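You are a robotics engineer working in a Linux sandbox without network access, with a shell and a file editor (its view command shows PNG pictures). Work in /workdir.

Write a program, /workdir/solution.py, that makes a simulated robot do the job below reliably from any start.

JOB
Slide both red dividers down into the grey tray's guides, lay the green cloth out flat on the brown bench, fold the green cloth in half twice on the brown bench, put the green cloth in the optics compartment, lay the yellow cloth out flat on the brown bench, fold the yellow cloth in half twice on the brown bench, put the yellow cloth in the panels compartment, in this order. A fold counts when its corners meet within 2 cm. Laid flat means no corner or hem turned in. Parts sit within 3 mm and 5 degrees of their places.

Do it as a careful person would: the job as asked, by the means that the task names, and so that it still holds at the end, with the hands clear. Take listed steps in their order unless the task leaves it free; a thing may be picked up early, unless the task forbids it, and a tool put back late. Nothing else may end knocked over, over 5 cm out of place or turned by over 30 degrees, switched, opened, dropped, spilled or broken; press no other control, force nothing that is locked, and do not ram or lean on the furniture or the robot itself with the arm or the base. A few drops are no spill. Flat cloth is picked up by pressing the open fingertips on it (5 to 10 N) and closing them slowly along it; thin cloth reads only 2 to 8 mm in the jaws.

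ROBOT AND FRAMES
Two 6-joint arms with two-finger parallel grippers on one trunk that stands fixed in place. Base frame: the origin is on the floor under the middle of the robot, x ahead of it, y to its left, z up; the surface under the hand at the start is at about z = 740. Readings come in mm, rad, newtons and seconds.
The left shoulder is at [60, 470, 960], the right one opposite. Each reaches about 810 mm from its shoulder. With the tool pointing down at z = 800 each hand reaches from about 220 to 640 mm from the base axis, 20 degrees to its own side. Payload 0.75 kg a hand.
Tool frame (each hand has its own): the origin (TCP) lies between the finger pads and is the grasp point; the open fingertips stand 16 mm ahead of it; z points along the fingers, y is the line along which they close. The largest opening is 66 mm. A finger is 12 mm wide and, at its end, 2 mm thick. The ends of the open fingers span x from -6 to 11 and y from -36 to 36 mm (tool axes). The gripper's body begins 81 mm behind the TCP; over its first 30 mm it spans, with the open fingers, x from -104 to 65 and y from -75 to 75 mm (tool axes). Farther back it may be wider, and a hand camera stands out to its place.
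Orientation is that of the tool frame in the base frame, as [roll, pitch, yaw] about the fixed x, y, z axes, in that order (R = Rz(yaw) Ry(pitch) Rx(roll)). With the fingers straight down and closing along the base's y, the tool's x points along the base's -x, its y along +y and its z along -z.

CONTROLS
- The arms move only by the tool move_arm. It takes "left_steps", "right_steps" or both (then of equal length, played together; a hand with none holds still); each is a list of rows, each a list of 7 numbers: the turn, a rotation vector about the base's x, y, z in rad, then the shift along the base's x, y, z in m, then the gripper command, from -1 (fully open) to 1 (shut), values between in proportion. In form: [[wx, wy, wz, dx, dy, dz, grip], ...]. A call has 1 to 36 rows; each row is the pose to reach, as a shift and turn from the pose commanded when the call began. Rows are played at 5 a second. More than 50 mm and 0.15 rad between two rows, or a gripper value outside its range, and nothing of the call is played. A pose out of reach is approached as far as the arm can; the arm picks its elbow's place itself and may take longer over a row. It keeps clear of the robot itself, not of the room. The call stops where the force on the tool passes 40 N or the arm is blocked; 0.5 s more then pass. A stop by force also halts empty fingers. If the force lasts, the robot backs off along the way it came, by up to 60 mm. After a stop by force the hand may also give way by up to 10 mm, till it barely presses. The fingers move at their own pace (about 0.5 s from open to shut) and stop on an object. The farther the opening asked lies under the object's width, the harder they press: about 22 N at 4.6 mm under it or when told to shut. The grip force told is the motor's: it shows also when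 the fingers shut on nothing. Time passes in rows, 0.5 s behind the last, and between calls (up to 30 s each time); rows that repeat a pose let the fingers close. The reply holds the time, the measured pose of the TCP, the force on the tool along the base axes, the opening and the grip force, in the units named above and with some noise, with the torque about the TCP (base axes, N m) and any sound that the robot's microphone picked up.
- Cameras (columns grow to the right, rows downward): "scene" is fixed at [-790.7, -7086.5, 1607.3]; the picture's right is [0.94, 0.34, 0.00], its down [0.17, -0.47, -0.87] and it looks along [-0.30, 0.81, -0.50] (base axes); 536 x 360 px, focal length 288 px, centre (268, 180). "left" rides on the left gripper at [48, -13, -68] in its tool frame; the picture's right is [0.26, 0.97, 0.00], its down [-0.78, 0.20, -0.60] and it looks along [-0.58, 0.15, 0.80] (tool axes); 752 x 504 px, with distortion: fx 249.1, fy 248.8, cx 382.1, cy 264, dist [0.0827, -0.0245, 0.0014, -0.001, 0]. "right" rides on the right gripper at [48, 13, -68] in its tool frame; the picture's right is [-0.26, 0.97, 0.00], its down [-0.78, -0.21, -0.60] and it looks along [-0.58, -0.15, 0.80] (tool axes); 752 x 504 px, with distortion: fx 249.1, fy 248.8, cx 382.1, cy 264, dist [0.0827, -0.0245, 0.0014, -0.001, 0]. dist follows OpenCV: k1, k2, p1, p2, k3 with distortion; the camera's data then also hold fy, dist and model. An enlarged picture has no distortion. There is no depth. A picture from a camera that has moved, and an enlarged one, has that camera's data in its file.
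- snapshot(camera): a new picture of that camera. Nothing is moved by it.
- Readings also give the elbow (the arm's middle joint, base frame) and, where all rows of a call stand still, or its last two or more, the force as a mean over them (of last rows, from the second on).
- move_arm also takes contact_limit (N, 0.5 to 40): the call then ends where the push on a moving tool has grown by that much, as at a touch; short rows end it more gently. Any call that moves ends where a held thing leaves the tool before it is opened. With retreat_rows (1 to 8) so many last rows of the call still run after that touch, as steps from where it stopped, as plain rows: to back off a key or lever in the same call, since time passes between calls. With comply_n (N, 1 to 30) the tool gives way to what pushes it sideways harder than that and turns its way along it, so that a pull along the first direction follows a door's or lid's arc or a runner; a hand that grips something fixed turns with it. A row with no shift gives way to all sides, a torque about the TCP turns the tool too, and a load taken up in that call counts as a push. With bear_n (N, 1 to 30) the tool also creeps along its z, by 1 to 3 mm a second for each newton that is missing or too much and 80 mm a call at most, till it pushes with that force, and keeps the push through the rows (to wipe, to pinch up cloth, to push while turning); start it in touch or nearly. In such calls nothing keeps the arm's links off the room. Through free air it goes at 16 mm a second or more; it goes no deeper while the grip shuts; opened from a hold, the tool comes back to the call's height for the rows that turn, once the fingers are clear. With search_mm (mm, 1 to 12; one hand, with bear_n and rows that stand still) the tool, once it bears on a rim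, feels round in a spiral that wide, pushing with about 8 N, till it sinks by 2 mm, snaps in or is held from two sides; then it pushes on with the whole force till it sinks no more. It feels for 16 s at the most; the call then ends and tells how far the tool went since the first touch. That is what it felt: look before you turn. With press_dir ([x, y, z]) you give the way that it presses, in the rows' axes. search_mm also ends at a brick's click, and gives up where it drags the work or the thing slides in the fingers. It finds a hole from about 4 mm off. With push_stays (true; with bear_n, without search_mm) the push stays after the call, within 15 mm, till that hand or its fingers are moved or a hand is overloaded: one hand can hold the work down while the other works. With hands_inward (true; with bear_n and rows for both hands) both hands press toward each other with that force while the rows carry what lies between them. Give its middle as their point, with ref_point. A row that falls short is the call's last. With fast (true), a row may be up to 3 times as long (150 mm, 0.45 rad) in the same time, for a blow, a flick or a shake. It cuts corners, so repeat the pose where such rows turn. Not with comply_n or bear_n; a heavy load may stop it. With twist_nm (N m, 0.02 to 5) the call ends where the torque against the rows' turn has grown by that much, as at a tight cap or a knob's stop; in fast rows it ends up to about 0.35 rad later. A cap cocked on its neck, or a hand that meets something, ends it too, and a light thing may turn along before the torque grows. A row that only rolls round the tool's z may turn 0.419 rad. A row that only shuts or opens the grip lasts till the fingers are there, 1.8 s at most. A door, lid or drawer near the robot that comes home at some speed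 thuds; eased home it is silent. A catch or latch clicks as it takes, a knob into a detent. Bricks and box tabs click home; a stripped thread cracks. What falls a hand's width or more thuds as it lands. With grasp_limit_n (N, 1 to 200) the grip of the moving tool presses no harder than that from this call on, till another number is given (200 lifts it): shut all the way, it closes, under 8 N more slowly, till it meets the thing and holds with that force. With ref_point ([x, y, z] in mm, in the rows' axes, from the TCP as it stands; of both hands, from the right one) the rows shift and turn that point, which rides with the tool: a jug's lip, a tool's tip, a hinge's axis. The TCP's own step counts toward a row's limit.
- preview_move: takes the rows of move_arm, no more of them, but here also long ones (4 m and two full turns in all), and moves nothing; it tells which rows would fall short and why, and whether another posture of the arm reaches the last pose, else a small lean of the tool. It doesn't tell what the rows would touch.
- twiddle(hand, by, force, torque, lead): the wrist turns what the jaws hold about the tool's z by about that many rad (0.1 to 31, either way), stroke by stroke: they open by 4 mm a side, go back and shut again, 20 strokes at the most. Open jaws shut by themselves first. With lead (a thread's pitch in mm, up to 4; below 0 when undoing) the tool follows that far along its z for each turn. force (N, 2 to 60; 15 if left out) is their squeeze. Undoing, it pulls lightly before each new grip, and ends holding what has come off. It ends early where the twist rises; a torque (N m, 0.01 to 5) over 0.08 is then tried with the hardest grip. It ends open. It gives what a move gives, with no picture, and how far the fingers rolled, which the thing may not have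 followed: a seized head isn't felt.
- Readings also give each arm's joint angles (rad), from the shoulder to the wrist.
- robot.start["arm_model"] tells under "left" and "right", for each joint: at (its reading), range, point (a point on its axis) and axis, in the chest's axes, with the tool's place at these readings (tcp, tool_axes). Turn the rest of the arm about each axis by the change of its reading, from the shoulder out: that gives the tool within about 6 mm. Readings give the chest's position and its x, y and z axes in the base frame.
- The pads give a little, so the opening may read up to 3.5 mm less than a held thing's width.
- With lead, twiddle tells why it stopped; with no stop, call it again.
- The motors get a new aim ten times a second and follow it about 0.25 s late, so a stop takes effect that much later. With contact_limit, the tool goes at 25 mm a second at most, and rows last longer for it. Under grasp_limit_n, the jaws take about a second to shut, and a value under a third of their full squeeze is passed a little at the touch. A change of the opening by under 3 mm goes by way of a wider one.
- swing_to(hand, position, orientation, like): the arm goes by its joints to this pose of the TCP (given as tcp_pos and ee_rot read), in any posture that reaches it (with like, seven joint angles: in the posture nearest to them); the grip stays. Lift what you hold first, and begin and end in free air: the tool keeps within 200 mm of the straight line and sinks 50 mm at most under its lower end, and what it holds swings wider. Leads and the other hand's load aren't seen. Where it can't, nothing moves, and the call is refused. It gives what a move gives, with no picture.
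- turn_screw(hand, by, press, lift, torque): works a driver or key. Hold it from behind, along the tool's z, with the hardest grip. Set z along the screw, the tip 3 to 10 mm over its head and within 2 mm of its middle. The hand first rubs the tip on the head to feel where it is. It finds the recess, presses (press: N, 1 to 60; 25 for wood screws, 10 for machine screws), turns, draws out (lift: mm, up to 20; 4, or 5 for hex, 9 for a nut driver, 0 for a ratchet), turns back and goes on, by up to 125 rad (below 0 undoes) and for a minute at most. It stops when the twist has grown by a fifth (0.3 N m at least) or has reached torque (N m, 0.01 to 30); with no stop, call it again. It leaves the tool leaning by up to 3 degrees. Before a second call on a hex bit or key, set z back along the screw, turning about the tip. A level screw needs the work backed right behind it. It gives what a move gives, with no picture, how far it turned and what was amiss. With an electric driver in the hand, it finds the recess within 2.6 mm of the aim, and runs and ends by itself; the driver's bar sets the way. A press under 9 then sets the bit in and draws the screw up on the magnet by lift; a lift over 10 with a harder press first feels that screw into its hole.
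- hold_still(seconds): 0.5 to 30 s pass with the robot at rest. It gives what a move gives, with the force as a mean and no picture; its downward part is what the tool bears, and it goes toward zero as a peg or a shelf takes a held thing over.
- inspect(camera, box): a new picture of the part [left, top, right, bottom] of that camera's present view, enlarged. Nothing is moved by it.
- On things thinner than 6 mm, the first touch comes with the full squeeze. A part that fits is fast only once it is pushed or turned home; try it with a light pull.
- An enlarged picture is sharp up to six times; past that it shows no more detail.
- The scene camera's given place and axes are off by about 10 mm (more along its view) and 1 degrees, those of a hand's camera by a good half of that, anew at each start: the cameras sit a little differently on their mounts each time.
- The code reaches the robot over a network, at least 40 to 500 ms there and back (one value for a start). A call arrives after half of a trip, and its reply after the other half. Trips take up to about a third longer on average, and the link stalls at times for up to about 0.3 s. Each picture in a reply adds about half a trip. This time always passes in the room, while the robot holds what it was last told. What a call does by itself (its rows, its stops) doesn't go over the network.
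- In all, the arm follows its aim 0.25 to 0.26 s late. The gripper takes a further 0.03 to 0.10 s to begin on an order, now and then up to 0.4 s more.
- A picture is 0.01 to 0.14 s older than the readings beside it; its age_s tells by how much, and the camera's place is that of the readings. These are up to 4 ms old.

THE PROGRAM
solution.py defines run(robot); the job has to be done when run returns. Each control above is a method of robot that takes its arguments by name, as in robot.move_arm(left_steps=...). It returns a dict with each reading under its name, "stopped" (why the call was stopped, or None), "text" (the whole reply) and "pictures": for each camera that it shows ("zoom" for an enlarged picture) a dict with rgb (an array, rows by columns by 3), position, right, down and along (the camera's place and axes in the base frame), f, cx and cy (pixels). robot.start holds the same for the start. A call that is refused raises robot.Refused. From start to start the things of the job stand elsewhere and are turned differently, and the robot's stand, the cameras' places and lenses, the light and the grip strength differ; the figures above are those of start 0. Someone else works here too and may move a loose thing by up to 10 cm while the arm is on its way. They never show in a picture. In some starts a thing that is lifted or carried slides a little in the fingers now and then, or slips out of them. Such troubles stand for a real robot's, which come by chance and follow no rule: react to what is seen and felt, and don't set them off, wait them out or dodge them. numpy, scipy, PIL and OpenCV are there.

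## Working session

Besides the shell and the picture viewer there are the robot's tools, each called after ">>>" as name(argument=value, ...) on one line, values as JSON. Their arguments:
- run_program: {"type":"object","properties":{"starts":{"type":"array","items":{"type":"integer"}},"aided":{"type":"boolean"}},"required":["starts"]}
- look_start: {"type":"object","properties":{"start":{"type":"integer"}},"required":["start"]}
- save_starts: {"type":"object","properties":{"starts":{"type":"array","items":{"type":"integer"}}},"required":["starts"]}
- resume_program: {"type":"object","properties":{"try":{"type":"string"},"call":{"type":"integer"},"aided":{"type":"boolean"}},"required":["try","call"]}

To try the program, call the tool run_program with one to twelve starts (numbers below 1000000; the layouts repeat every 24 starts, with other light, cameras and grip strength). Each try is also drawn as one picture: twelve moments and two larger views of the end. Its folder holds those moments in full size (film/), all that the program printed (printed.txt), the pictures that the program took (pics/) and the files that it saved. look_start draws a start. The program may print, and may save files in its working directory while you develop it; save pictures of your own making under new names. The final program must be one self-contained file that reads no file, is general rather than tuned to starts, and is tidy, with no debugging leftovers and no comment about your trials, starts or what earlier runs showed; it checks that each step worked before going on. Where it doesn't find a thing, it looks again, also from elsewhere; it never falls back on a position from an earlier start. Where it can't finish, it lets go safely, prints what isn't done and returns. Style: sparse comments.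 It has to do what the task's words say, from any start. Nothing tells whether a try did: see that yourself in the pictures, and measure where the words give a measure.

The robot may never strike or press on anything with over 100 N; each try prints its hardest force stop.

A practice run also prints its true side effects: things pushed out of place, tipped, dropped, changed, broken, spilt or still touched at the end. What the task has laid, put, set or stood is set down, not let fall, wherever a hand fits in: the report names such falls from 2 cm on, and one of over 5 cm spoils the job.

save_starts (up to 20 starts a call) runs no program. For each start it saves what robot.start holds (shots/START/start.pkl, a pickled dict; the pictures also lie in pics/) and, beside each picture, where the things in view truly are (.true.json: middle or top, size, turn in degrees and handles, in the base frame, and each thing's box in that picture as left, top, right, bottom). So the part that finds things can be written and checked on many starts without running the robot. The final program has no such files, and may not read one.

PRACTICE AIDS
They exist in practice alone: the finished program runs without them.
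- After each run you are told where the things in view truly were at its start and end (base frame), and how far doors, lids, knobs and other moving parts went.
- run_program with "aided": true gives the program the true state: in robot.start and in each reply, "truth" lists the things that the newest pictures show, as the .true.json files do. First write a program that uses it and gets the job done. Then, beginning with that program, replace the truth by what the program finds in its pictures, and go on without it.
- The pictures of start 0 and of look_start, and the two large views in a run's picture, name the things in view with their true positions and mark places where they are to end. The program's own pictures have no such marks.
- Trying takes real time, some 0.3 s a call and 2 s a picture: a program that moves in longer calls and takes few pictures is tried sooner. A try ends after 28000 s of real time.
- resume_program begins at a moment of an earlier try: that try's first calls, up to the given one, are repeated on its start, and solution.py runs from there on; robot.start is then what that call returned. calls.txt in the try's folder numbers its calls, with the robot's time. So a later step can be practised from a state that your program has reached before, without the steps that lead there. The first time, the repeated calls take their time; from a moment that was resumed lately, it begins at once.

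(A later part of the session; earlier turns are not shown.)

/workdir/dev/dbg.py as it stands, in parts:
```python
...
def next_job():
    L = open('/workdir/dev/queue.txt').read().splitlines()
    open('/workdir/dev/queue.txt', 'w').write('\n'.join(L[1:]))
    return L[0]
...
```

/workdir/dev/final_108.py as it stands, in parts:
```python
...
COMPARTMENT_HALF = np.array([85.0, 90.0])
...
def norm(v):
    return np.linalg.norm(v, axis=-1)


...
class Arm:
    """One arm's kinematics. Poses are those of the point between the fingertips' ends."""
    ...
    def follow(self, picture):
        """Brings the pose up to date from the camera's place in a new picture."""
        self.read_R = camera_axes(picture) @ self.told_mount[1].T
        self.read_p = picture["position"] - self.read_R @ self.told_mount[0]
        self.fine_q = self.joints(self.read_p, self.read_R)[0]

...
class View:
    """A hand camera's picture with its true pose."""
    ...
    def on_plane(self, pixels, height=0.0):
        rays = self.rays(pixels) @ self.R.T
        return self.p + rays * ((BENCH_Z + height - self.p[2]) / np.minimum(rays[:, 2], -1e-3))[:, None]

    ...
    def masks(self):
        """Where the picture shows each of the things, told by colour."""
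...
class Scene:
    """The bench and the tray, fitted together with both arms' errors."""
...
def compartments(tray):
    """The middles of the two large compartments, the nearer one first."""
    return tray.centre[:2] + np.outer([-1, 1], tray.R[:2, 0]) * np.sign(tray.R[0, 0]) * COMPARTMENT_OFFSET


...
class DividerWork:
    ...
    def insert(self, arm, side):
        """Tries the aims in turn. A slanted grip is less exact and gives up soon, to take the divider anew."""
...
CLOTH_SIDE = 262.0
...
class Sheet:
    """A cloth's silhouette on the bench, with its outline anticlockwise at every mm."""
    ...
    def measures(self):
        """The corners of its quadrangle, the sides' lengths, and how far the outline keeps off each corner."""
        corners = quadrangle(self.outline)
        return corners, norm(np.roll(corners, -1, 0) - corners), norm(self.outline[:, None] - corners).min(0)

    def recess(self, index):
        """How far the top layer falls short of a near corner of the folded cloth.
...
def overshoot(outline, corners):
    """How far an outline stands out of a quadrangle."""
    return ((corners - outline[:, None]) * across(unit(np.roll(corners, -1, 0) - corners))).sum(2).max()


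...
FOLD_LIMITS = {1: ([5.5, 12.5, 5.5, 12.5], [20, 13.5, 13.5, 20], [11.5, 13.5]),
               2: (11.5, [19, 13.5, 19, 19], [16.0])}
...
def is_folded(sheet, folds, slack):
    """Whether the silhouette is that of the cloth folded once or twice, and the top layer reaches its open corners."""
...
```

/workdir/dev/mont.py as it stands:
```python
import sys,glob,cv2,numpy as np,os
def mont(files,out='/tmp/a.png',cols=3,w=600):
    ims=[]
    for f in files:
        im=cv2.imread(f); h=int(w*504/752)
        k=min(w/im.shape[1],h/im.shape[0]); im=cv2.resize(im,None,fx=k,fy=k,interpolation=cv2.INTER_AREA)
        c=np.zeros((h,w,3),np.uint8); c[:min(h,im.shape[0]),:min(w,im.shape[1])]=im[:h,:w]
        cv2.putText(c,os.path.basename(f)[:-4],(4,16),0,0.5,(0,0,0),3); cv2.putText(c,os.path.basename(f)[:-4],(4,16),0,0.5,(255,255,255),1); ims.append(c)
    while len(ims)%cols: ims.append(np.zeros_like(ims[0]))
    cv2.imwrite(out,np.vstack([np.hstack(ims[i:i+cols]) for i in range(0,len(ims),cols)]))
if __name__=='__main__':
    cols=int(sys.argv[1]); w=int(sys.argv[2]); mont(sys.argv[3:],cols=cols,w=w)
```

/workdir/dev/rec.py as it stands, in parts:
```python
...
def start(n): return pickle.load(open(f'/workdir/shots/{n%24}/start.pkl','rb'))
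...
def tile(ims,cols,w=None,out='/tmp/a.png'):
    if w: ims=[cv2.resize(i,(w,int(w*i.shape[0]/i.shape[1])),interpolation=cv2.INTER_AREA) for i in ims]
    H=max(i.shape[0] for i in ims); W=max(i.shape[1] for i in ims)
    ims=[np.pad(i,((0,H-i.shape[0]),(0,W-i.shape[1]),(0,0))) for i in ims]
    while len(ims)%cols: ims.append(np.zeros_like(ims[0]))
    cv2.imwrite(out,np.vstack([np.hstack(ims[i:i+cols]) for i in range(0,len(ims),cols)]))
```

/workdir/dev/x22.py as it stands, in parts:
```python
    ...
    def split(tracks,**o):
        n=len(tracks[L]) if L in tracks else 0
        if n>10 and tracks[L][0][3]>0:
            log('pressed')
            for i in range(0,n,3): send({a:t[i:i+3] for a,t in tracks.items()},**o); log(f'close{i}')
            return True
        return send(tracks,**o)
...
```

View /workdir/runs/108_start100/film.png

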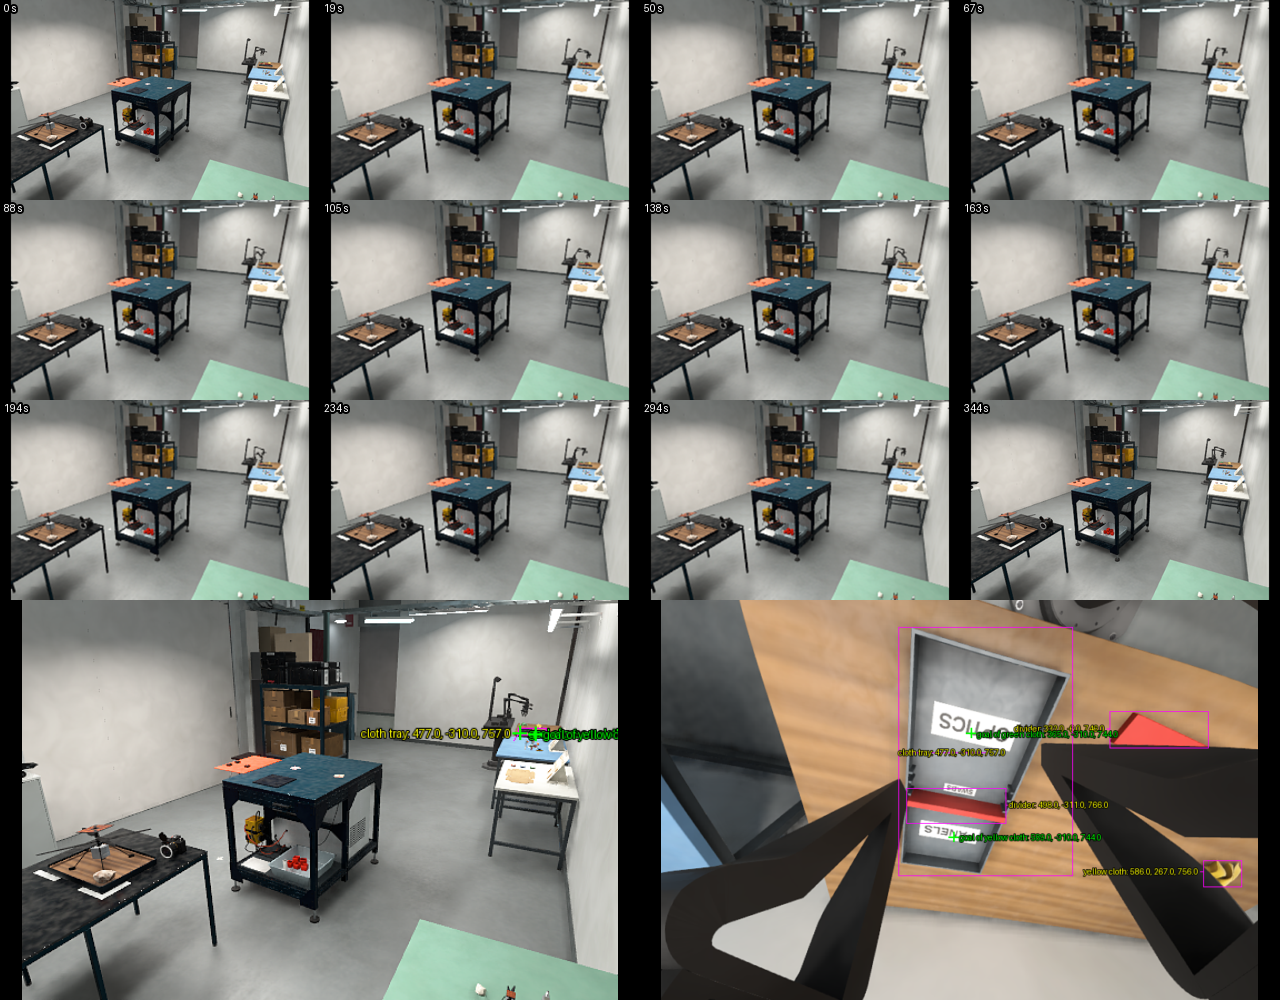

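```bash
cd /workdir && cat > dev/t50.py <<'E'
import sys,os,glob,json,pickle,numpy as np,cv2
os.environ['OMP_NUM_THREADS']='1'; cv2.setNumThreads(1)
sys.path.insert(0,'/workdir/dev')
from final_108 import *
def pic(f):
    d={k:(np.array(v) if isinstance(v,list) else v) for k,v in json.load(open(f[:-4]+'.json')).items()}; d['rgb']=cv2.imread(f)[...,::-1].copy(); return d
def load(s):
    st=pickle.load(open(f'/workdir/shots/{s}/start.pkl','rb')); arms={n:Arm(n,st) for n in ('left','right')}
    P=sorted([p for p in glob.glob(f'/workdir/runs/108_start{s}/pics/*.png') if not os.path.basename(p).startswith('000')],key=lambda p:int(os.path.basename(p).split('_')[0]))
    def view(f,name,blank=None):
        a=arms[name]; d=pic(f); a.follow(d); a.q=a.fine_q; v=View(d,a); v.file=f; return v
    C=f'/tmp/cal{s}.pkl'
    if not os.path.exists(C):
        sc=Scene(list(arms.values()),[view(f,f.split('_')[-1][:-4]) for f in P[:18]])
        pickle.dump(({n:(a.errors,a.mount) for n,a in arms.items()},sc.bench,sc.tray,sc.misfit),open(C,'wb'))
    e,bench,tray,mis=pickle.load(open(C,'rb'))
    for n,a in arms.items(): a.errors,a.mount=e[n]
    return arms,P,view,bench,tray
def num(f): return int(os.path.basename(f).split('_')[0])
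def I(a): return np.rint(np.clip(a,-999,999)).astype(int).tolist()
if __name__=='__main__':
  for s in sys.argv[1:]:
    arms,P,view,bench,tray=load(s); T={int(l.split()[0]):float(l.split()[1]) for l in open(f'/workdir/runs/108_start{s}/calls.txt')}
    D=[]; log=open(f'/tmp/log{s}.txt','w')
    for i,f in enumerate(P):
        if 'zoom' not in f: continue
        pair=i+1<len(P) and 'zoom' in P[i+1] and num(P[i+1])==num(f)+1
        second=i and 'zoom' in P[i-1] and num(P[i-1])==num(f)-1
        if second: continue
        im=cv2.imread(f)[::4,::4].astype(float)+4; u,v=np.log(im[...,2]/im[...,1]),np.log(im[...,1]/im[...,0])
        g=((u<-0.12)&(v>0.08)&(im.max(2)>25)); y=((v-1.6*u>0.27)&(u>-0.08)&(v>0.35)&(im.max(2)>50))
        h,w=g.shape; c=(slice(h//4,3*h//4),slice(w//4,3*w//4)); col='green' if g[c].sum()>y[c].sum() else 'yellow'
        if max(g[c].mean(),y[c].mean())<0.05: continue
        try:
            if pair:
                V=[view(f,'left'),view(P[i+1],'right')]; ctr=V[0].on_plane(np.array([[376,252.]]))[0]
                sh=Sheet(V,col,tray,ctr,reach=260)
            else:
                d=json.load(open(f[:-4]+'.json'))
                if d['along'][2]>-0.85: continue
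                V=[view(f,'right')]; ctr=V[0].on_plane(np.array([[376,252.]]))[0]; goal=min(compartments(tray),key=lambda c:norm(c-ctr[:2]))
                if norm(goal-ctr[:2])>60: continue
                sh=Sheet(V,col,tray,goal,reach=200,cell=1,height=7)
            corners,sides,gaps=sh.measures(); txt=''; kind=None
            if not pair: kind='d'; txt=f"STOW gap {gaps[1]:.0f} recess {sh.recess(1):.0f} inside {(np.abs((sh.outline-goal)@tray.R[:2,:2])-COMPARTMENT_HALF).max():.0f}"
            else:
              for folds in (1,2):
                ex=sides-CLOTH_SIDE/np.tile([2,folds],2)
                if abs(sh.cover*2**folds-1)<0.16 and np.abs(ex).max()<30:
                    me,mg,mr=FOLD_LIMITS[folds]; fl=np.r_[ex-me,-ex-17,gaps-mg,abs(sides[1]-sides[3])-17,np.ptp(norm(corners[:2]-corners[2:]))-11-2*folds,overshoot(sh.outline,corners)-12]
                    kind=str(folds); txt=f"F{folds} ok={int(is_folded(sh,folds,0))} ex {I(ex)} gaps {I(gaps)} worst {fl.argmax()}:{fl.max():.1f} recess {[I(sh.recess(k)) for k in range(1,4-folds)]}"
              if sh.cover>0.9: txt=f"flat sides {I(sides)} gaps {I(gaps)} skew {np.ptp(norm(corners[:2]-corners[2:])):.0f}"
            print(num(f),int(T[num(f)]),col[0],f"{sh.cover:.2f}",txt,file=log,flush=True)
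            if kind: D.append(dict(run=f'108_start{s}',n=num(f),kind=kind,outline=sh.outline,colour=col,cover=sh.cover,truth=None,views=[dict(K=v.K,dist=v.dist,p=v.p,R=v.R,file=v.file,mask=np.packbits(v.masks()[col]),shape=v.rgb.shape) for v in V]))
        except Exception as e: print(num(f),col,repr(e),file=log,flush=True)
    pickle.dump(D,open(f'/tmp/D{s}.pkl','wb'))
E
(OMP_NUM_THREADS=1 python dev/t50.py 113 104 106 > /tmp/e1.txt 2>&1 &) ; (OMP_NUM_THREADS=1 python dev/t50.py 119 111 > /tmp/e2.txt 2>&1 &) ; python dev/mont.py 5 380 $(ls runs/108_start100/pics/*.png | sort -V | sed -n 22,41p); sed -n 28,95p runs/108_start100/calls.txt | awk '{printf "%s:%s:%s ", $1,$2,substr($4,1,4)}'
```

```text
28:49.7:move 29:52.9:move 30:53.3:snap 31:55.8:move 32:57.5:move 33:60.1:move 34:61.6:move 35:64.6:move 36:66.6:move 37:67.0:snap 38:67.5:snap 39:70.7:move 40:71.1:snap 41:71.8:snap 42:74.3:move 43:74.7:snap 44:75.3:snap 45:80.5:move 46:81.0:snap 47:81.6:snap 48:85.1:move 49:88.3:move 50:88.8:snap 51:90.9:move 52:92.7:move 53:94.2:move 54:97.6:move 55:99.5:move 56:99.9:snap 57:100.6:snap 58:103.8:move 59:104.2:snap 60:104.8:snap 61:107.3:move 62:107.6:snap 63:108.2:snap 64:113.5:move 65:113.9:snap 66:114.5:snap 67:118.9:move 68:123.3:move 69:123.7:snap 70:126.0:move 71:127.9:move 72:129.8:move 73:130.2:snap 74:133.9:move 75:134.3:snap 76:136.8:move 77:138.2:move 78:142.7:move 79:144.7:move 80:146.1:move 81:148.3:move 82:152.7:move 83:154.7:move 84:155.0:snap 85:155.6:snap 86:158.7:move 87:159.2:snap 88:159.8:snap 89:162.3:move 90:162.7:snap 91:163.2:snap 92:168.4:move 93:168.8:snap 94:169.5:snap 95:173.2:move 
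```

View /tmp/a.png

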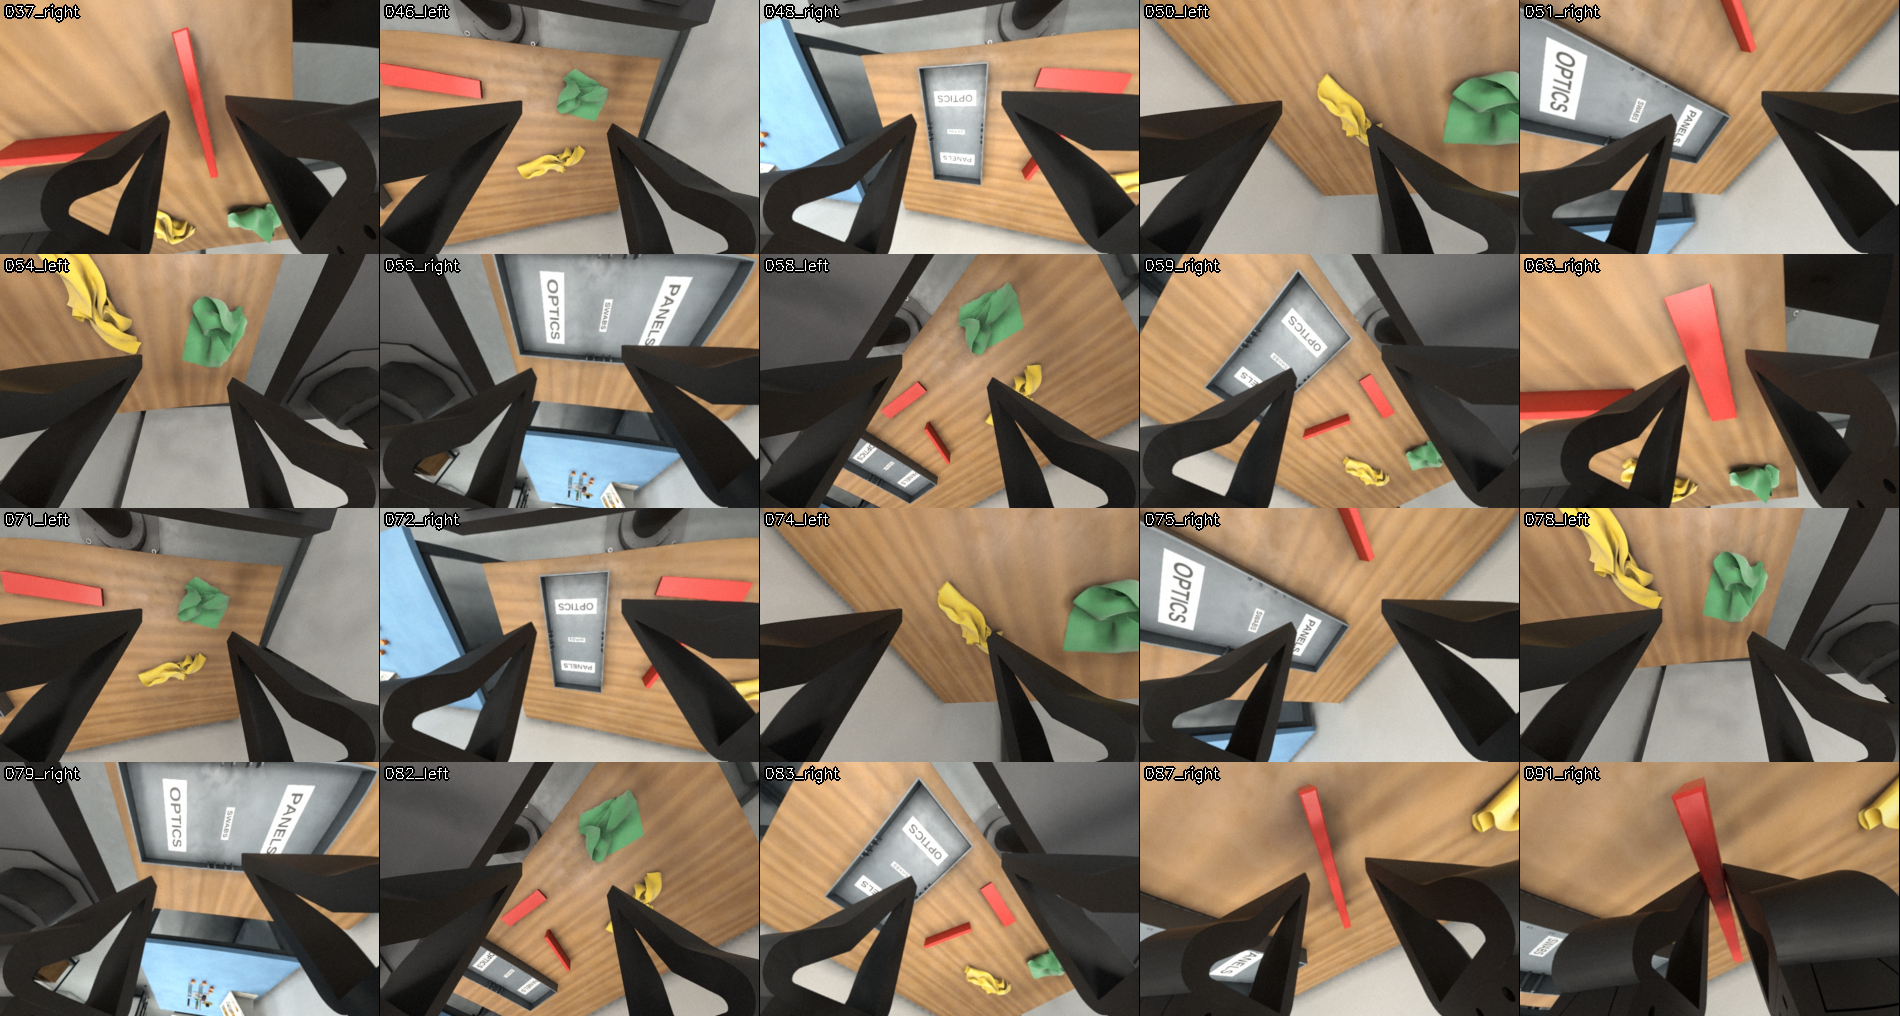

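```bash
cd /workdir && cat /tmp/e1.txt /tmp/e2.txt; sleep 20; for s in 113 119; do echo == $s; grep " y " /tmp/log$s.txt | grep -E "F1|F2|STOW" | cut -c1-110; done; wc -l /tmp/log*.txt
```

```text
== 113
1008 2079 y 0.50 F1 ok=1 ex [-5, 2, 5, 3] gaps [6, 8, 2, 16] worst 2:-0.9 recess [5, 3]
1023 2112 y 0.25 F2 ok=0 ex [-3, 0, 4, -6] gaps [6, 2, 5, 1] worst 2:-7.8 recess [33]
1170 2396 y 0.52 F1 ok=1 ex [3, 6, 0, 6] gaps [2, 5, 6, 2] worst 0:-3.0 recess [2, 8]
1187 2427 y 0.25 F2 ok=0 ex [-1, -2, 3, -4] gaps [7, 1, 4, 2] worst 13:0.9 recess [10]
1294 2647 y 0.52 F1 ok=1 ex [2, 7, 0, 2] gaps [6, 5, 6, 6] worst 0:-3.3 recess [5, 3]
1311 2682 y 0.26 F2 ok=1 ex [0, 2, 4, 0] gaps [7, 5, 3, 0] worst 2:-7.4 recess [12]
1333 2718 y 0.26 F2 ok=0 ex [9, 7, -5, -5] gaps [8, 11, 7, 1] worst 9:-2.3 recess [23]
1447 2943 y 0.51 F1 ok=0 ex [-2, 7, 2, -1] gaps [8, 6, 5, 1] worst 2:-3.9 recess [3, 14]
1536 3118 y 0.51 F1 ok=1 ex [-1, 5, 1, 0] gaps [0, 6, 6, 1] worst 2:-4.1 recess [10, 3]
1550 3154 y 0.50 F1 ok=1 ex [-2, -1, 1, -4] gaps [1, 7, 5, 1] worst 14:-1.8 recess [9, 10]
1625 3294 y 0.50 F1 ok=0 ex [6, 11, -6, -9] gaps [1, 7, 15, 8] worst 12:2.9 recess [15, 6]
1741 3556 y 0.51 F1 ok=1 ex [-2, 4, 1, 1] gaps [3, 4, 11, 0] worst 10:-2.2 recess [3, 7]
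1758 3588 y 0.25 F2 ok=1 ex [-3, -2, 4, -2] gaps [5, 5, 4, 1] worst 2:-7.6 recess [10]
1778 3622 y 0.23 F2 ok=0 ex [3, 5, -12, -16] gaps [4, 12, 5, 4] worst 12:4.4 recess [21]
2148 4399 y 0.52 F1 ok=1 ex [0, 4, 0, 6] gaps [5, 2, 3, 5] worst 2:-5.2 recess [4, 3]
== 119
1464 3292 y 0.52 F1 ok=1 ex [2, 3, 0, 3] gaps [0, 2, 4, 5] worst 0:-3.7 recess [0, 3]
1479 3321 y 0.26 F2 ok=0 ex [15, -7, -4, 4] gaps [21, 2, 1, 0] worst 0:3.8 recess [0]
1698 3770 y 0.51 F1 ok=1 ex [0, 6, 1, 4] gaps [11, 4, 3, 7] worst 2:-4.9 recess [5, 12]
1710 3794 y 0.49 F1 ok=0 ex [1, -9, 1, -2] gaps [11, 4, 1, 6] worst 13:-3.4 recess [5, 25]
1896 4203 y 0.51 F1 ok=1 ex [-1, 6, 1, 1] gaps [7, 6, 4, 1] worst 13:-2.0 recess [0, 4]
1909 4230 y 0.49 F1 ok=1 ex [1, -3, -1, -6] gaps [10, 5, 4, 4] worst 13:-2.4 recess [0, 7]
1924 4275 y 0.26 F2 ok=1 ex [2, 11, 3, -6] gaps [8, 9, 4, 1] worst 12:-0.1 recess [15]
1942 4321 y 0.26 STOW gap 8 recess 18 inside -2
1944 4323 y 0.23 F2 ok=0 ex [-13, 3, -9, -3] gaps [3, 3, 1, 1] worst 13:-1.9 recess [17]
  113 /tmp/log104.txt
  114 /tmp/log111.txt
  127 /tmp/log113.txt
  116 /tmp/log119.txt
  470 total
```

```bash
cd /workdir && for s in 113 119 104 111; do echo == $s; awk '{t=$5; if(t=="flat"){printf "%s%s[%s|%s,%s,%s,%s|%s] ", $2,$3,"flat",$12,$13,$14,$15,$17} else if (t==""){printf "%s%s:%s ", $2,$3,$4} else {printf "\n  %s\n", $0}}' /tmp/log$s.txt | sed 's/,,/,/g' | grep -v '^$' | cut -c1-420; echo; done
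```

```text
== 113
196y:0.17 207g:0.28 240g:0.30 300g:0.46 331g:0.87 371g:0.86 427g:0.36 476g:0.54 516g:0.53 573g:0.36 620g:0.34 656g:0.71 697g[flat|[7,9,4,15]|11] 738g[flat|[4,5,1,15]|6] 756g[flat|[4,5,0,9]|9] 777g[flat|[4,6,1,10]|2] 
  391 811 g 0.50 F1 ok=1 ex [-2, 4, -2, -3] gaps [1, 4, 6, 1] worst 14:-7.0 recess [9, 0]
  409 846 g 0.25 F2 ok=0 ex [2, -2, -1, -2] gaps [4, 6, 3, 1] worst 9:-7.0 recess [26]
872g:0.57 908g:0.45 937g:0.32 984g:0.39 1021g:0.80 1073g[flat|[9,6,9,3]|3] 1096g[flat|[10,4,2,3]|1] 
  560 1129 g 0.49 F1 ok=0 ex [-13, 0, 7, 1] gaps [1, 6, 4, 15] worst 2:1.3 recess [1, 0]
1158g:0.77 1195g:0.81 1230g:0.79 1263g:0.77 1320g[flat|[4,13,16,8]|5] 1349g[flat|[6,6,3,10]|11] 1371g[flat|[5,6,2,5]|6] 
  687 1402 g 0.51 F1 ok=0 ex [-1, 4, 2, -2] gaps [1, 5, 7, 12] worst 2:-3.9 recess [15, 4]
1456g:0.44 1500g:0.28 1531g:0.32 1558g:0.76 1610g[flat|[5,12,5,0]|6] 1626g[flat|[4,6,5,0]|9] 1654g[flat|[4,5,4,2]|1] 
  815 1688 g 0.51 F1 ok=1 ex [0, 6, 2, -1] gaps [6, 4, 7, 9] worst 13:-1.6 recess [6, 3]
  831 1719 g 0.26 F2 ok=1 ex [2, 2, 1, -1] gaps [6, 4, 2, 2] worst 9:-9.6 recess [7]
  851 1765 g 0.26 STOW gap 7 recess 11 inside -13
1767y:0.17 1799y:0.24 1828y:0.34 1872y:0.39 1902y:0.54 1945y:0.57 1989y:0.81 2038y[flat|[7,5,1,1]|11] 2048y[flat|[7,5,1,1]|1] 
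  1008 2079 y 0.50 F1 ok=1 ex [-5, 2, 5, 3] gaps [6, 8, 2, 16] worst 2:-0.9 recess [5, 3]
  1023 2112 y 0.25 F2 ok=0 ex [-3, 0, 4, -6] gaps [6, 2, 5, 1] worst 2:-7.8 recess [33]
2133y:0.33 2162y:0.80 2195y:0.84 2220y:0.83 2299y:0.77 2349y[flat|[5,5,6,6]|9] 2370y[flat|[5,4,5,6]|2] 
  1170 2396 y 0.52 F1 ok=1 ex [3, 6, 0, 6] gaps [2, 5, 6, 2] worst 0:-3.0 recess [2, 8]
  1187 2427 y 0.25 F2 ok=0 ex [-1, -2, 3, -4] gaps [7, 1, 4, 2] worst 13:0.9 recess [10]
2453y:0.43 2490y:0.44 2519y:0.82 2573y[flat|[1,10,4,3]|9] 2599y[flat|[0,10,3,1]|3] 2616y[flat|[0,8,4,1]|3] 
  1294 2647 y 0.52 F1 ok=1 ex [2, 7, 0, 2] gaps [6, 5, 6, 6] worst 0:-3.3 recess [5, 3]
  1311 2682 y 0.26 F2 ok=1 ex [0, 2, 4, 0] gaps [7, 5, 3, 0] worst 2:-7.4 recess [12]
  1333 2718 y 0.26 F2 ok=0 ex [9, 7, -5, -5] gaps [8, 11, 7, 1] worst 9:-2.3 recess [23]
2749y:0.31 2792y:0.49 2826y:0.76 2873y[flat|[13,7,8,0]|7] 2891y[flat|[9,5,8,1]|1] 2914y[flat|[8,5,8,0]|3] 
  1447 2943 y 0.51 F1 ok=0 ex [-2, 7, 2, -1] gaps [8, 6, 5, 1] worst 2:-3.9 recess [3, 14]
2989y:0.50 3028y:0.75 3065y[flat|[8,12,7,7]|5] 3089y[flat|[7,7,1,7]|6] 
  1536 3118 y 0.51 F1 ok=1 ex [-1, 5, 1, 0] gaps [0, 6, 6, 1] worst 2:-4.1 recess [10, 3]
  1550 3154 y 0.50 F1 ok=1 ex [-2, -1, 1, -4] gaps [1, 7, 5, 1] worst 14:-1.8 recess [9, 10]
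3187y:0.49 3241y:0.75 3271y[flat|[4,6,4,5]|7] 
  1625 3294 y 0.50 F1 ok=0 ex [6, 11, -6, -9] gaps [1, 7, 15, 8] worst 12:2.9 recess [15, 6]
3337y:0.52 3372y:0.80 3406y[flat|[1,8,2,4]|2] 3474y[flat|[5,6,8,8]|20] 3497y[flat|[3,5,4,9]|3] 3527y[flat|[2,5,5,10]|8] 
  1741 3556 y 0.51 F1 ok=1 ex [-2, 4, 1, 1] gaps [3, 4, 11, 0] worst 10:-2.2 recess [3, 7]
  1758 3588 y 0.25 F2 ok=1 ex [-3, -2, 4, -2] gaps [5, 5, 4, 1] worst 2:-7.6 recess [10]
  1778 3622 y 0.23 F2 ok=0 ex [3, 5, -12, -16] gaps [4, 12, 5, 4] worst 12:4.4 recess [21]
3663y:0.30 3705y:0.42 3744y:0.46 3801y:0.30 3847y:0.20 3884y:0.35 3924y:0.42 3949y:0.30 4010y:0.20 4044y:0.25 4082y:0.38 4121y:0.28 4165y:0.41 4207y[flat|[1,9,10,6]|42] 4248y[flat|[4,5,3,6]|1] 4275y:0.87 4314y[flat|[3,1,4,8]|23] 4334y[flat|[2,1,2,11]|6] 4353y[flat|[2,0,3,6]|11] 4371y[flat|[2,1,1,7]|5] 
  2148 4399 y 0.52 F1 ok=1 ex [0, 4, 0, 6] gaps [5, 2, 3, 5] worst 2:-5.2 recess [4, 3]
4424y:0.50 4494y:0.29 yellowKeyError(2217): yellowKeyError(2241): yellowKeyError(2259): yellowKeyError(2269): yellowKeyError(2282): 

== 119
197y:0.26 278g:0.31 320g:0.27 352g:0.40 387g:0.64 427g[flat|[5,4,4,9]|3] 
  236 515 g 0.51 F1 ok=1 ex [1, 4, 2, -2] gaps [3, 4, 9, 2] worst 13:-0.4 recess [5, 6]
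  250 543 g 0.49 F1 ok=0 ex [6, -17, -4, 0] gaps [3, 7, 5, 8] worst 13:1.3 recess [3, 23]
593g:0.46 646g:0.36 
  307 694 g 0.44 F1 ok=0 ex [8, -4, -28, -22] gaps [3, 19, 9, 1] worst 6:10.9 recess [4, 0]
730g:0.44 773g:0.36 826g:0.48 883g:0.40 
  406 918 g 0.43 F1 ok=0 ex [2, 27, -18, -2] gaps [44, 22, 13, 4] worst 13:81.5 recess [15, 80]
956g:0.46 989g:0.68 1043g:0.79 1096g[flat|[6,0,13,11]|14] 1125g[flat|[5,1,11,7]|3] 1163g[flat|[5,0,5,2]|18] 1184g[flat|[4,0,5,5]|4] 1282g:0.28 1309g:0.37 1352g:0.59 1389g:0.87 1431g:0.86 1470g:0.84 1503g:0.80 1549g[flat|[7,2,7,4]|8] 1567g[flat|[5,1,10,3]|1] 1590g[flat|[5,1,11,3]|1] 1611g[flat|[5,2,12,4]|1] 1658g[flat|[1,4,6,11]|2] 1694g[flat|[0,3,6,8]|3] 
  768 1726 g 0.51 F1 ok=1 ex [0, 5, -1, 3] gaps [3, 1, 5, 9] worst 0:-5.6 recess [3, 2]
  782 1756 g 0.26 F2 ok=1 ex [-1, 0, 2, 0] gaps [3, 3, 4, 3] worst 13:-8.7 recess [11]
  800 1790 g 0.26 STOW gap 4 recess 33 inside -9
  802 1794 g 0.27 F2 ok=0 ex [7, 12, -1, -5] gaps [5, 5, 8, 1] worst 1:0.3 recess [33]
1820g:0.33 1878g:0.59 1922g[flat|[3,6,5,10]|10] 1944g[flat|[2,3,2,8]|6] 1961g[flat|[2,2,3,7]|10] 
  893 2007 g 0.52 F1 ok=1 ex [2, 5, 0, 2] gaps [1, 3, 5, 11] worst 0:-3.1 recess [5, 0]
  910 2047 g 0.26 F2 ok=1 ex [1, 3, 2, -5] gaps [2, 6, 3, 1] worst 9:-7.8 recess [12]
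2081g:0.33 2119g:0.36 2149g:0.44 2183g:0.55 2226g:0.77 2278g:0.80 2327g[flat|[5,7,2,3]|2] 
  1051 2360 g 0.51 F1 ok=1 ex [1, 2, -2, 2] gaps [5, 6, 3, 1] worst 0:-4.9 recess [6, 2]
  1068 2392 g 0.25 F2 ok=0 ex [-2, -2, 1, -4] gaps [10, 4, 3, 1] worst 13:-1.9 recess [18]
2421g:0.32 2570g:0.29 2603g:0.45 2634g:0.77 2674g:0.89 2715g:0.89 2784g[flat|[13,1,12,4]|13] 2818g[flat|[12,0,13,3]|3] 2852g[flat|[7,1,7,4]|9] 
  1285 2896 g 0.51 F1 ok=1 ex [-7, 4, 5, 4] gaps [4, 6, 3, 3] worst 2:-0.6 recess [2, 9]
  1302 2932 g 0.26 F2 ok=1 ex [2, 5, 7, -4] gaps [8, 4, 4, 3] worst 2:-5.0 recess [8]
  1320 2965 g 0.25 STOW gap 5 recess 8 inside -9
2967y:0.21 2999y:0.19 3038y:0.27 3067y:0.39 3117y:0.39 3180y:0.50 3214y:0.81 3260y[flat|[0,6,3,2]|6] 
  1464 3292 y 0.52 F1 ok=1 ex [2, 3, 0, 3] gaps [0, 2, 4, 5] worst 0:-3.7 recess [0, 3]
  1479 3321 y 0.26 F2 ok=0 ex [15, -7, -4, 4] gaps [21, 2, 1, 0] worst 0:3.8 recess [0]
3353y:0.52 3385y:0.52 3417y:0.34 3464y:0.38 3498y:0.84 3529y:0.80 3562y:0.88 3613y:0.83 3676y[flat|[4,2,0,5]|10] 3718y[flat|[4,6,4,5]|10] 3740y[flat|[0,4,6,2]|4] 
  1698 3770 y 0.51 F1 ok=1 ex [0, 6, 1, 4] gaps [11, 4, 3, 7] worst 2:-4.9 recess [5, 12]
  1710 3794 y 0.49 F1 ok=0 ex [1, -9, 1, -2] gaps [11, 4, 1, 6] worst 13:-3.4 recess [5, 25]
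3833y:0.48 3867y:0.76 3906y:0.85 3950y:0.84 3986y:0.88 4023y[flat|[4,4,8,4]|13] 4063y[flat|[5,4,7,13]|13] 4118y[flat|[6,8,6,6]|8] 4140y[flat|[5,4,1,10]|1] 4165y[flat|[5,5,2,7]|1] 
  1896 4203 y 0.51 F1 ok=1 ex [-1, 6, 1, 1] gaps [7, 6, 4, 1] worst 13:-2.0 recess [0, 4]
  1909 4230 y 0.49 F1 ok=1 ex [1, -3, -1, -6] gaps [10, 5, 4, 4] worst 13:-2.4 recess [0, 7]
  1924 4275 y 0.26 F2 ok=1 ex [2, 11, 3, -6] gaps [8, 9, 4, 1] worst 12:-0.1 recess [15]
  1942 4321 y 0.26 STOW gap 8 recess 18 inside -2
  1944 4323 y 0.23 F2 ok=0 ex [-13, 3, -9, -3] gaps [3, 3, 1, 1] worst 13:-1.9 recess [17]
4361y:0.42 4403y:0.44 4436y:0.41 4477y:0.42 yellowKeyError(2032): yellowKeyError(2052): yellowKeyError(2069): yellowKeyError(2079): yellowKeyError(2087): yellowKeyError(2102): 

== 104
174y:0.22 219y:0.29 225g:0.28 267g:0.37 334g:0.04 389g:0.27 430g:0.33 470g:0.34 514g:0.44 564g:0.30 627g:0.77 664g:0.76 705g:0.79 744g:0.89 802g[flat|[8,2,11,8]|10] 823g[flat|[7,4,10,6]|4] 872g[flat|[8,4,1,5]|4] 
  397 921 g 0.51 F1 ok=1 ex [0, 4, 0, -1] gaps [1, 4, 3, 7] worst 0:-5.7 recess [7, 1]
  412 962 g 0.26 F2 ok=1 ex [4, 1, 0, 0] gaps [0, 4, 2, 3] worst 0:-7.6 recess [7]
  435 1010 g 0.25 F2 ok=0 ex [8, 17, -15, -15] gaps [2, 8, 5, 5] worst 12:14.7 recess [30]
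1044g:0.28 1077g:0.45 1113g:0.45 1154g:0.70 1195g:0.87 1257g[flat|[2,5,5,7]|4] 1297g[flat|[3,3,9,1]|16] 1326g[flat|[3,1,5,0]|5] 
  589 1353 g 0.50 F1 ok=0 ex [-15, 4, 7, 3] gaps [1, 5, 4, 14] worst 2:1.5 recess [2, 10]
1393g:0.49 
  625 1435 g 0.42 F1 ok=0 ex [-23, -18, -15, 5] gaps [4, 2, 3, 4] worst 4:6.3 recess [10, 2]
1470g:0.66 1515g:0.47 1548g[flat|[14,7,6,10]|20] 1570g[flat|[10,5,7,10]|14] 1610g[flat|[1,6,6,9]|10] 1647g[flat|[2,5,5,7]|9] 
  725 1690 g 0.51 F1 ok=1 ex [-2, 4, -1, 2] gaps [0, 4, 6, 3] worst 2:-6.3 recess [3, 3]
  743 1733 g 0.26 F2 ok=1 ex [4, 2, 1, 1] gaps [9, 5, 5, 1] worst 13:-7.2 recess [14]
1786y:0.28 1811y:0.40 1846y:0.39 1884y:0.53 1933y:0.61 1986y[flat|[3,7,1,11]|2] 2004y[flat|[3,6,1,7]|3] 
  875 2045 y 0.51 F1 ok=0 ex [1, 2, 0, 2] gaps [1, 2, 4, 5] worst 0:-4.5 recess [23, 0]
2104y:0.46 2139y:0.76 2196y:0.37 2234y:0.46 2282y:0.32 2322y:0.36 2354y:0.46 2393y:0.34 2435y:0.33 2477y:0.35 2531y:0.40 2587y:0.25 2654y:0.32 2692y:0.54 2734y:0.47 2774y:0.42 2808y:0.71 2848y:0.73 2884y:0.67 2929y:0.76 2980y:0.77 3023y:0.84 3040y:0.83 3088y:0.53 3120y:0.36 3153y:0.42 3192y:0.72 3235y:0.78 3277y[flat|[1,5,2,18]|10] 3305y[flat|[2,3,6,17]|15] 3320y[flat|[2,4,2,16]|0] 3341y[flat|[2,4,2,12]|4] 3360y[flat
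  1550 3593 y 0.50 F1 ok=0 ex [-5, 3, 2, 0] gaps [5, 5, 6, 6] worst 13:2.5 recess [5, 3]
3636y:0.75 3667y[flat|[4,4,14,1]|13] 3691y[flat|[2,3,11,1]|3] 3711y[flat|[1,3,12,0]|4] 3728y[flat|[1,3,12,1]|2] 3766y[flat|[3,9,1,16]|14] 3787y[flat|[2,5,0,13]|4] 3799y[flat|[3,5,1,11]|8] 3823y[flat|[3,5,2,12]|8] 3860y[flat|[7,6,13,3]|2] 3894y[flat|[10,7,14,3]|2] 3923y[flat|[7,7,15,3]|5] 3977y[flat|[2,9,1,15]|15] 4008y[flat|[7,15,3,15]|10] 4035y[flat|[4,14,2,14]|4] 4063y[flat|[4,10,2,11]|6] 4091y[flat|[3,9,2,14]|4] 4
  1870 4301 y 0.50 F1 ok=0 ex [-4, 2, 2, 0] gaps [4, 6, 6, 5] worst 13:1.4 recess [5, 2]
4347y:0.74 4407y:0.64 4447y[flat|[6,2,18,3]|6] 4471y[flat|[6,2,16,1]|9] 4491y[flat|[6,3,11,1]|0] yellowKeyError(1960): yellowKeyError(1977): yellowKeyError(1990): yellowKeyError(2003): yellowKeyError(2013): yellowKeyError(2029): 

== 111
152y:0.19 195y:0.27 
  106 199 g 0.26 F2 ok=0 ex [-10, 24, -1, 7] gaps [14, 3, 14, 1] worst 13:36.1 recess [6]
238g:0.32 296g:0.47 331g:0.67 375g[flat|[6,16,21,2]|4] 390g[flat|[6,13,3,2]|10] 428g[flat|[3,14,2,1]|4] 486g[flat|[15,5,5,4]|1] 505g[flat|[6,4,5,4]|1] 
  277 555 g 0.49 F1 ok=1 ex [-16, 8, 5, 1] gaps [1, 10, 7, 6] worst 14:-0.0 recess [5, 8]
  295 600 g 0.27 F2 ok=1 ex [1, 7, 6, -3] gaps [4, 4, 7, 4] worst 1:-4.1 recess [1]
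  316 647 g 0.25 STOW gap 7 recess 8 inside -3
650y:0.27 683y:0.47 717y:0.56 769y:0.78 817y[flat|[0,1,5,3]|10] 851y[flat|[1,4,2,3]|3] 
  424 900 y 0.53 F1 ok=1 ex [3, 10, 1, 2] gaps [1, 6, 3, 4] worst 0:-2.3 recess [8, 0]
  440 936 y 0.25 F2 ok=1 ex [4, -1, -2, -7] gaps [4, 5, 4, 0] worst 0:-7.1 recess [14]
  461 984 y 0.24 STOW gap 10 recess 35 inside -12
  463 987 y 0.23 F2 ok=0 ex [5, 14, -18, -18] gaps [3, 11, 6, 2] worst 12:15.5 recess [38]
1031y:0.24 1059y:0.39 1091y:0.46 1152y:0.82 1199y[flat|[3,9,3,1]|5] 1223y[flat|[3,5,2,1]|6] 
  580 1261 y 0.52 F1 ok=1 ex [-2, 4, 5, 1] gaps [5, 5, 9, 2] worst 2:-0.1 recess [0, 7]
  596 1293 y 0.24 F2 ok=0 ex [5, 5, 3, -21] gaps [1, 6, 5, 1] worst 12:8.3 recess [70]
1339y:0.57 1377y:0.50 1452y:0.31 1487y:0.66 1556y[flat|[12,4,2,3]|8] 1576y[flat|[9,4,2,3]|4] 1590y[flat|[8,6,2,4]|11] 1606y[flat|[9,5,2,3]|1] 
  767 1641 y 0.49 F1 ok=0 ex [-22, 15, 7, -1] gaps [0, 7, 16, 8] worst 14:5.3 recess [2, 10]
1677y:0.81 1710y[flat|[5,9,4,3]|6] 1733y[flat|[5,3,4,4]|5] 
  825 1764 y 0.52 F1 ok=1 ex [2, 5, 2, 4] gaps [13, 6, 4, 3] worst 2:-3.1 recess [8, 5]
  838 1785 y 0.51 F1 ok=1 ex [3, 1, 0, 0] gaps [14, 5, 6, 4] worst 0:-2.1 recess [8, 5]
1818y:0.51 1857y:0.59 1905y[flat|[12,3,13,4]|9] 1924y[flat|[8,3,12,3]|7] 1947y[flat|[8,6,6,5]|13] 1965y[flat|[8,3,6,3]|1] 
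  939 1992 y 0.50 F1 ok=0 ex [-14, 8, 8, 2] gaps [0, 11, 4, 7] worst 13:3.9 recess [9, 9]
2046y:0.46 2101y:0.44 2160y:0.48 2192y:0.42 2232y:0.36 2270y:0.34 2317y:0.50 2368y:0.85 2404y:0.04 2439y:0.25 2479y:0.34 2511y:0.57 2550y:0.88 2595y[flat|[6,10,6,23]|2] 2619y[flat|[7,5,5,11]|1] 2638y[flat|[5,4,5,7]|1] 
  1251 2669 y 0.50 F1 ok=1 ex [-4, 0, 1, 1] gaps [0, 1, 6, 6] worst 2:-4.4 recess [1, 4]
  1267 2710 y 0.25 F2 ok=0 ex [-1, 0, 1, -1] gaps [5, 9, 3, 0] worst 9:-4.8 recess [20]
2756y:0.38 2798y:0.53 2834y:0.34 2860y:0.34 2906y:0.48 2940y:0.74 2973y:0.68 3016y:0.87 3057y:0.82 3121y:0.66 3162y[flat|[3,8,7,8]|11] 3187y[flat|[4,7,6,3]|5] 
  1506 3217 y 0.50 F1 ok=0 ex [-9, 5, 6, -3] gaps [4, 7, 6, 17] worst 2:0.0 recess [5, 5]
  1520 3250 y 0.48 F1 ok=0 ex [-8, -9, 6, -3] gaps [4, 7, 4, 12] worst 13:5.1 recess [7, 8]
3287y:0.46 3316y:0.34 3373y:0.38 3411y:0.36 3463y:0.54 3506y:0.32 3550y:0.45 3587y:0.86 3629y:0.82 3677y:0.81 3721y[flat|[5,6,7,1]|11] 3748y[flat|[4,4,3,1]|2] 
  1759 3790 y 0.51 F1 ok=1 ex [-3, 4, 2, 3] gaps [1, 4, 5, 4] worst 2:-3.8 recess [3, 1]
  1775 3833 y 0.26 F2 ok=1 ex [-1, 1, 2, 0] gaps [1, 3, 3, 4] worst 2:-9.4 recess [9]
  1795 3883 y 0.25 STOW gap 7 recess 18 inside -2
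  1797 3885 y 0.24 F2 ok=0 ex [8, -19, -5, 1] gaps [12, 5, 5, 2] worst 12:2.8 recess [13]
3923y:0.32 3961y:0.31 3994y:0.20 4025y:0.37 4073y:0.45 4105y:0.45 4131y:0.33 4169y:0.47 4209y[flat|[5,9,6,17]|38] 4270y[flat|[0,0,13,12]|12] 4367y[flat|[8,8,10,11]|5] 4401y[flat|[7,3,11,7]|9] 4427y[flat|[6,3,9,4]|1] 
  2069 4461 y 0.52 F1 ok=1 ex [0, 2, 2, 6] gaps [1, 6, 5, 3] worst 2:-3.7 recess [6, 1]
  2085 4503 y 0.26 F2 ok=1 ex [2, -3, 3, 0] gaps [5, 5, 3, 0] worst 2:-8.7 recess [4]
yellowKeyError(2104): yellowKeyError(2106): yellowKeyError(2123): yellowKeyError(2140): yellowKeyError(2166): 
```

```bash
cd /workdir && cat /tmp/log106.txt | grep -E "F1|F2|STOW" | cut -c1-110; python - <<'E'
import sys,glob,os,json,cv2,numpy as np
sys.path.insert(0,'dev'); import mont
num=lambda f:int(os.path.basename(f).split('_')[0])
F=[]
for s in (106,113,119,111,104,102,108):
    P=sorted(glob.glob(f'runs/108_start{s}/pics/*.png'),key=num); N={num(f) for f in P if 'zoom' in f}
    for f in P:
        n=num(f)
        if 'zoom' in f and n-1 not in N and n+1 not in N:
            d=json.load(open(f[:-4]+'.json'))
            if d['position'][1]<-150 and d['position'][2]<1090:
                im=cv2.imread(f); c=im[126:378:4,188:564:4].astype(float)+4; u,v=np.log(c[...,2]/c[...,1]),np.log(c[...,1]/c[...,0])
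                if max(((u<-0.12)&(v>0.08)).mean(),((v-1.6*u>0.27)&(v>0.35)).mean())>0.15:
                    o=f'/tmp/{s}_{n}.png'; cv2.imwrite(o,im[50:454,75:677]); F.append(o)
print(len(F)); mont.mont(F[:30],cols=6,w=330)
E
```

```text
242 506 g 0.52 F1 ok=1 ex [2, 3, 1, 5] gaps [6, 2, 3, 1] worst 0:-3.9 recess [8, 0]
258 544 g 0.26 F2 ok=1 ex [2, -2, 5, -2] gaps [5, 5, 3, 1] worst 2:-6.1 recess [3]
449 969 y 0.51 F1 ok=0 ex [-2, 9, 2, -3] gaps [6, 6, 4, 3] worst 1:-3.5 recess [6, 15]
577 1271 y 0.51 F1 ok=1 ex [-1, 5, 1, 0] gaps [1, 3, 9, 11] worst 2:-4.2 recess [3, 6]
593 1316 y 0.26 F2 ok=1 ex [-2, 1, 4, 0] gaps [1, 2, 3, 2] worst 2:-7.6 recess [3]
614 1365 y 0.23 F2 ok=0 ex [9, -10, -17, -2] gaps [9, 6, 3, 2] worst 6:0.4 recess [35]
60
```

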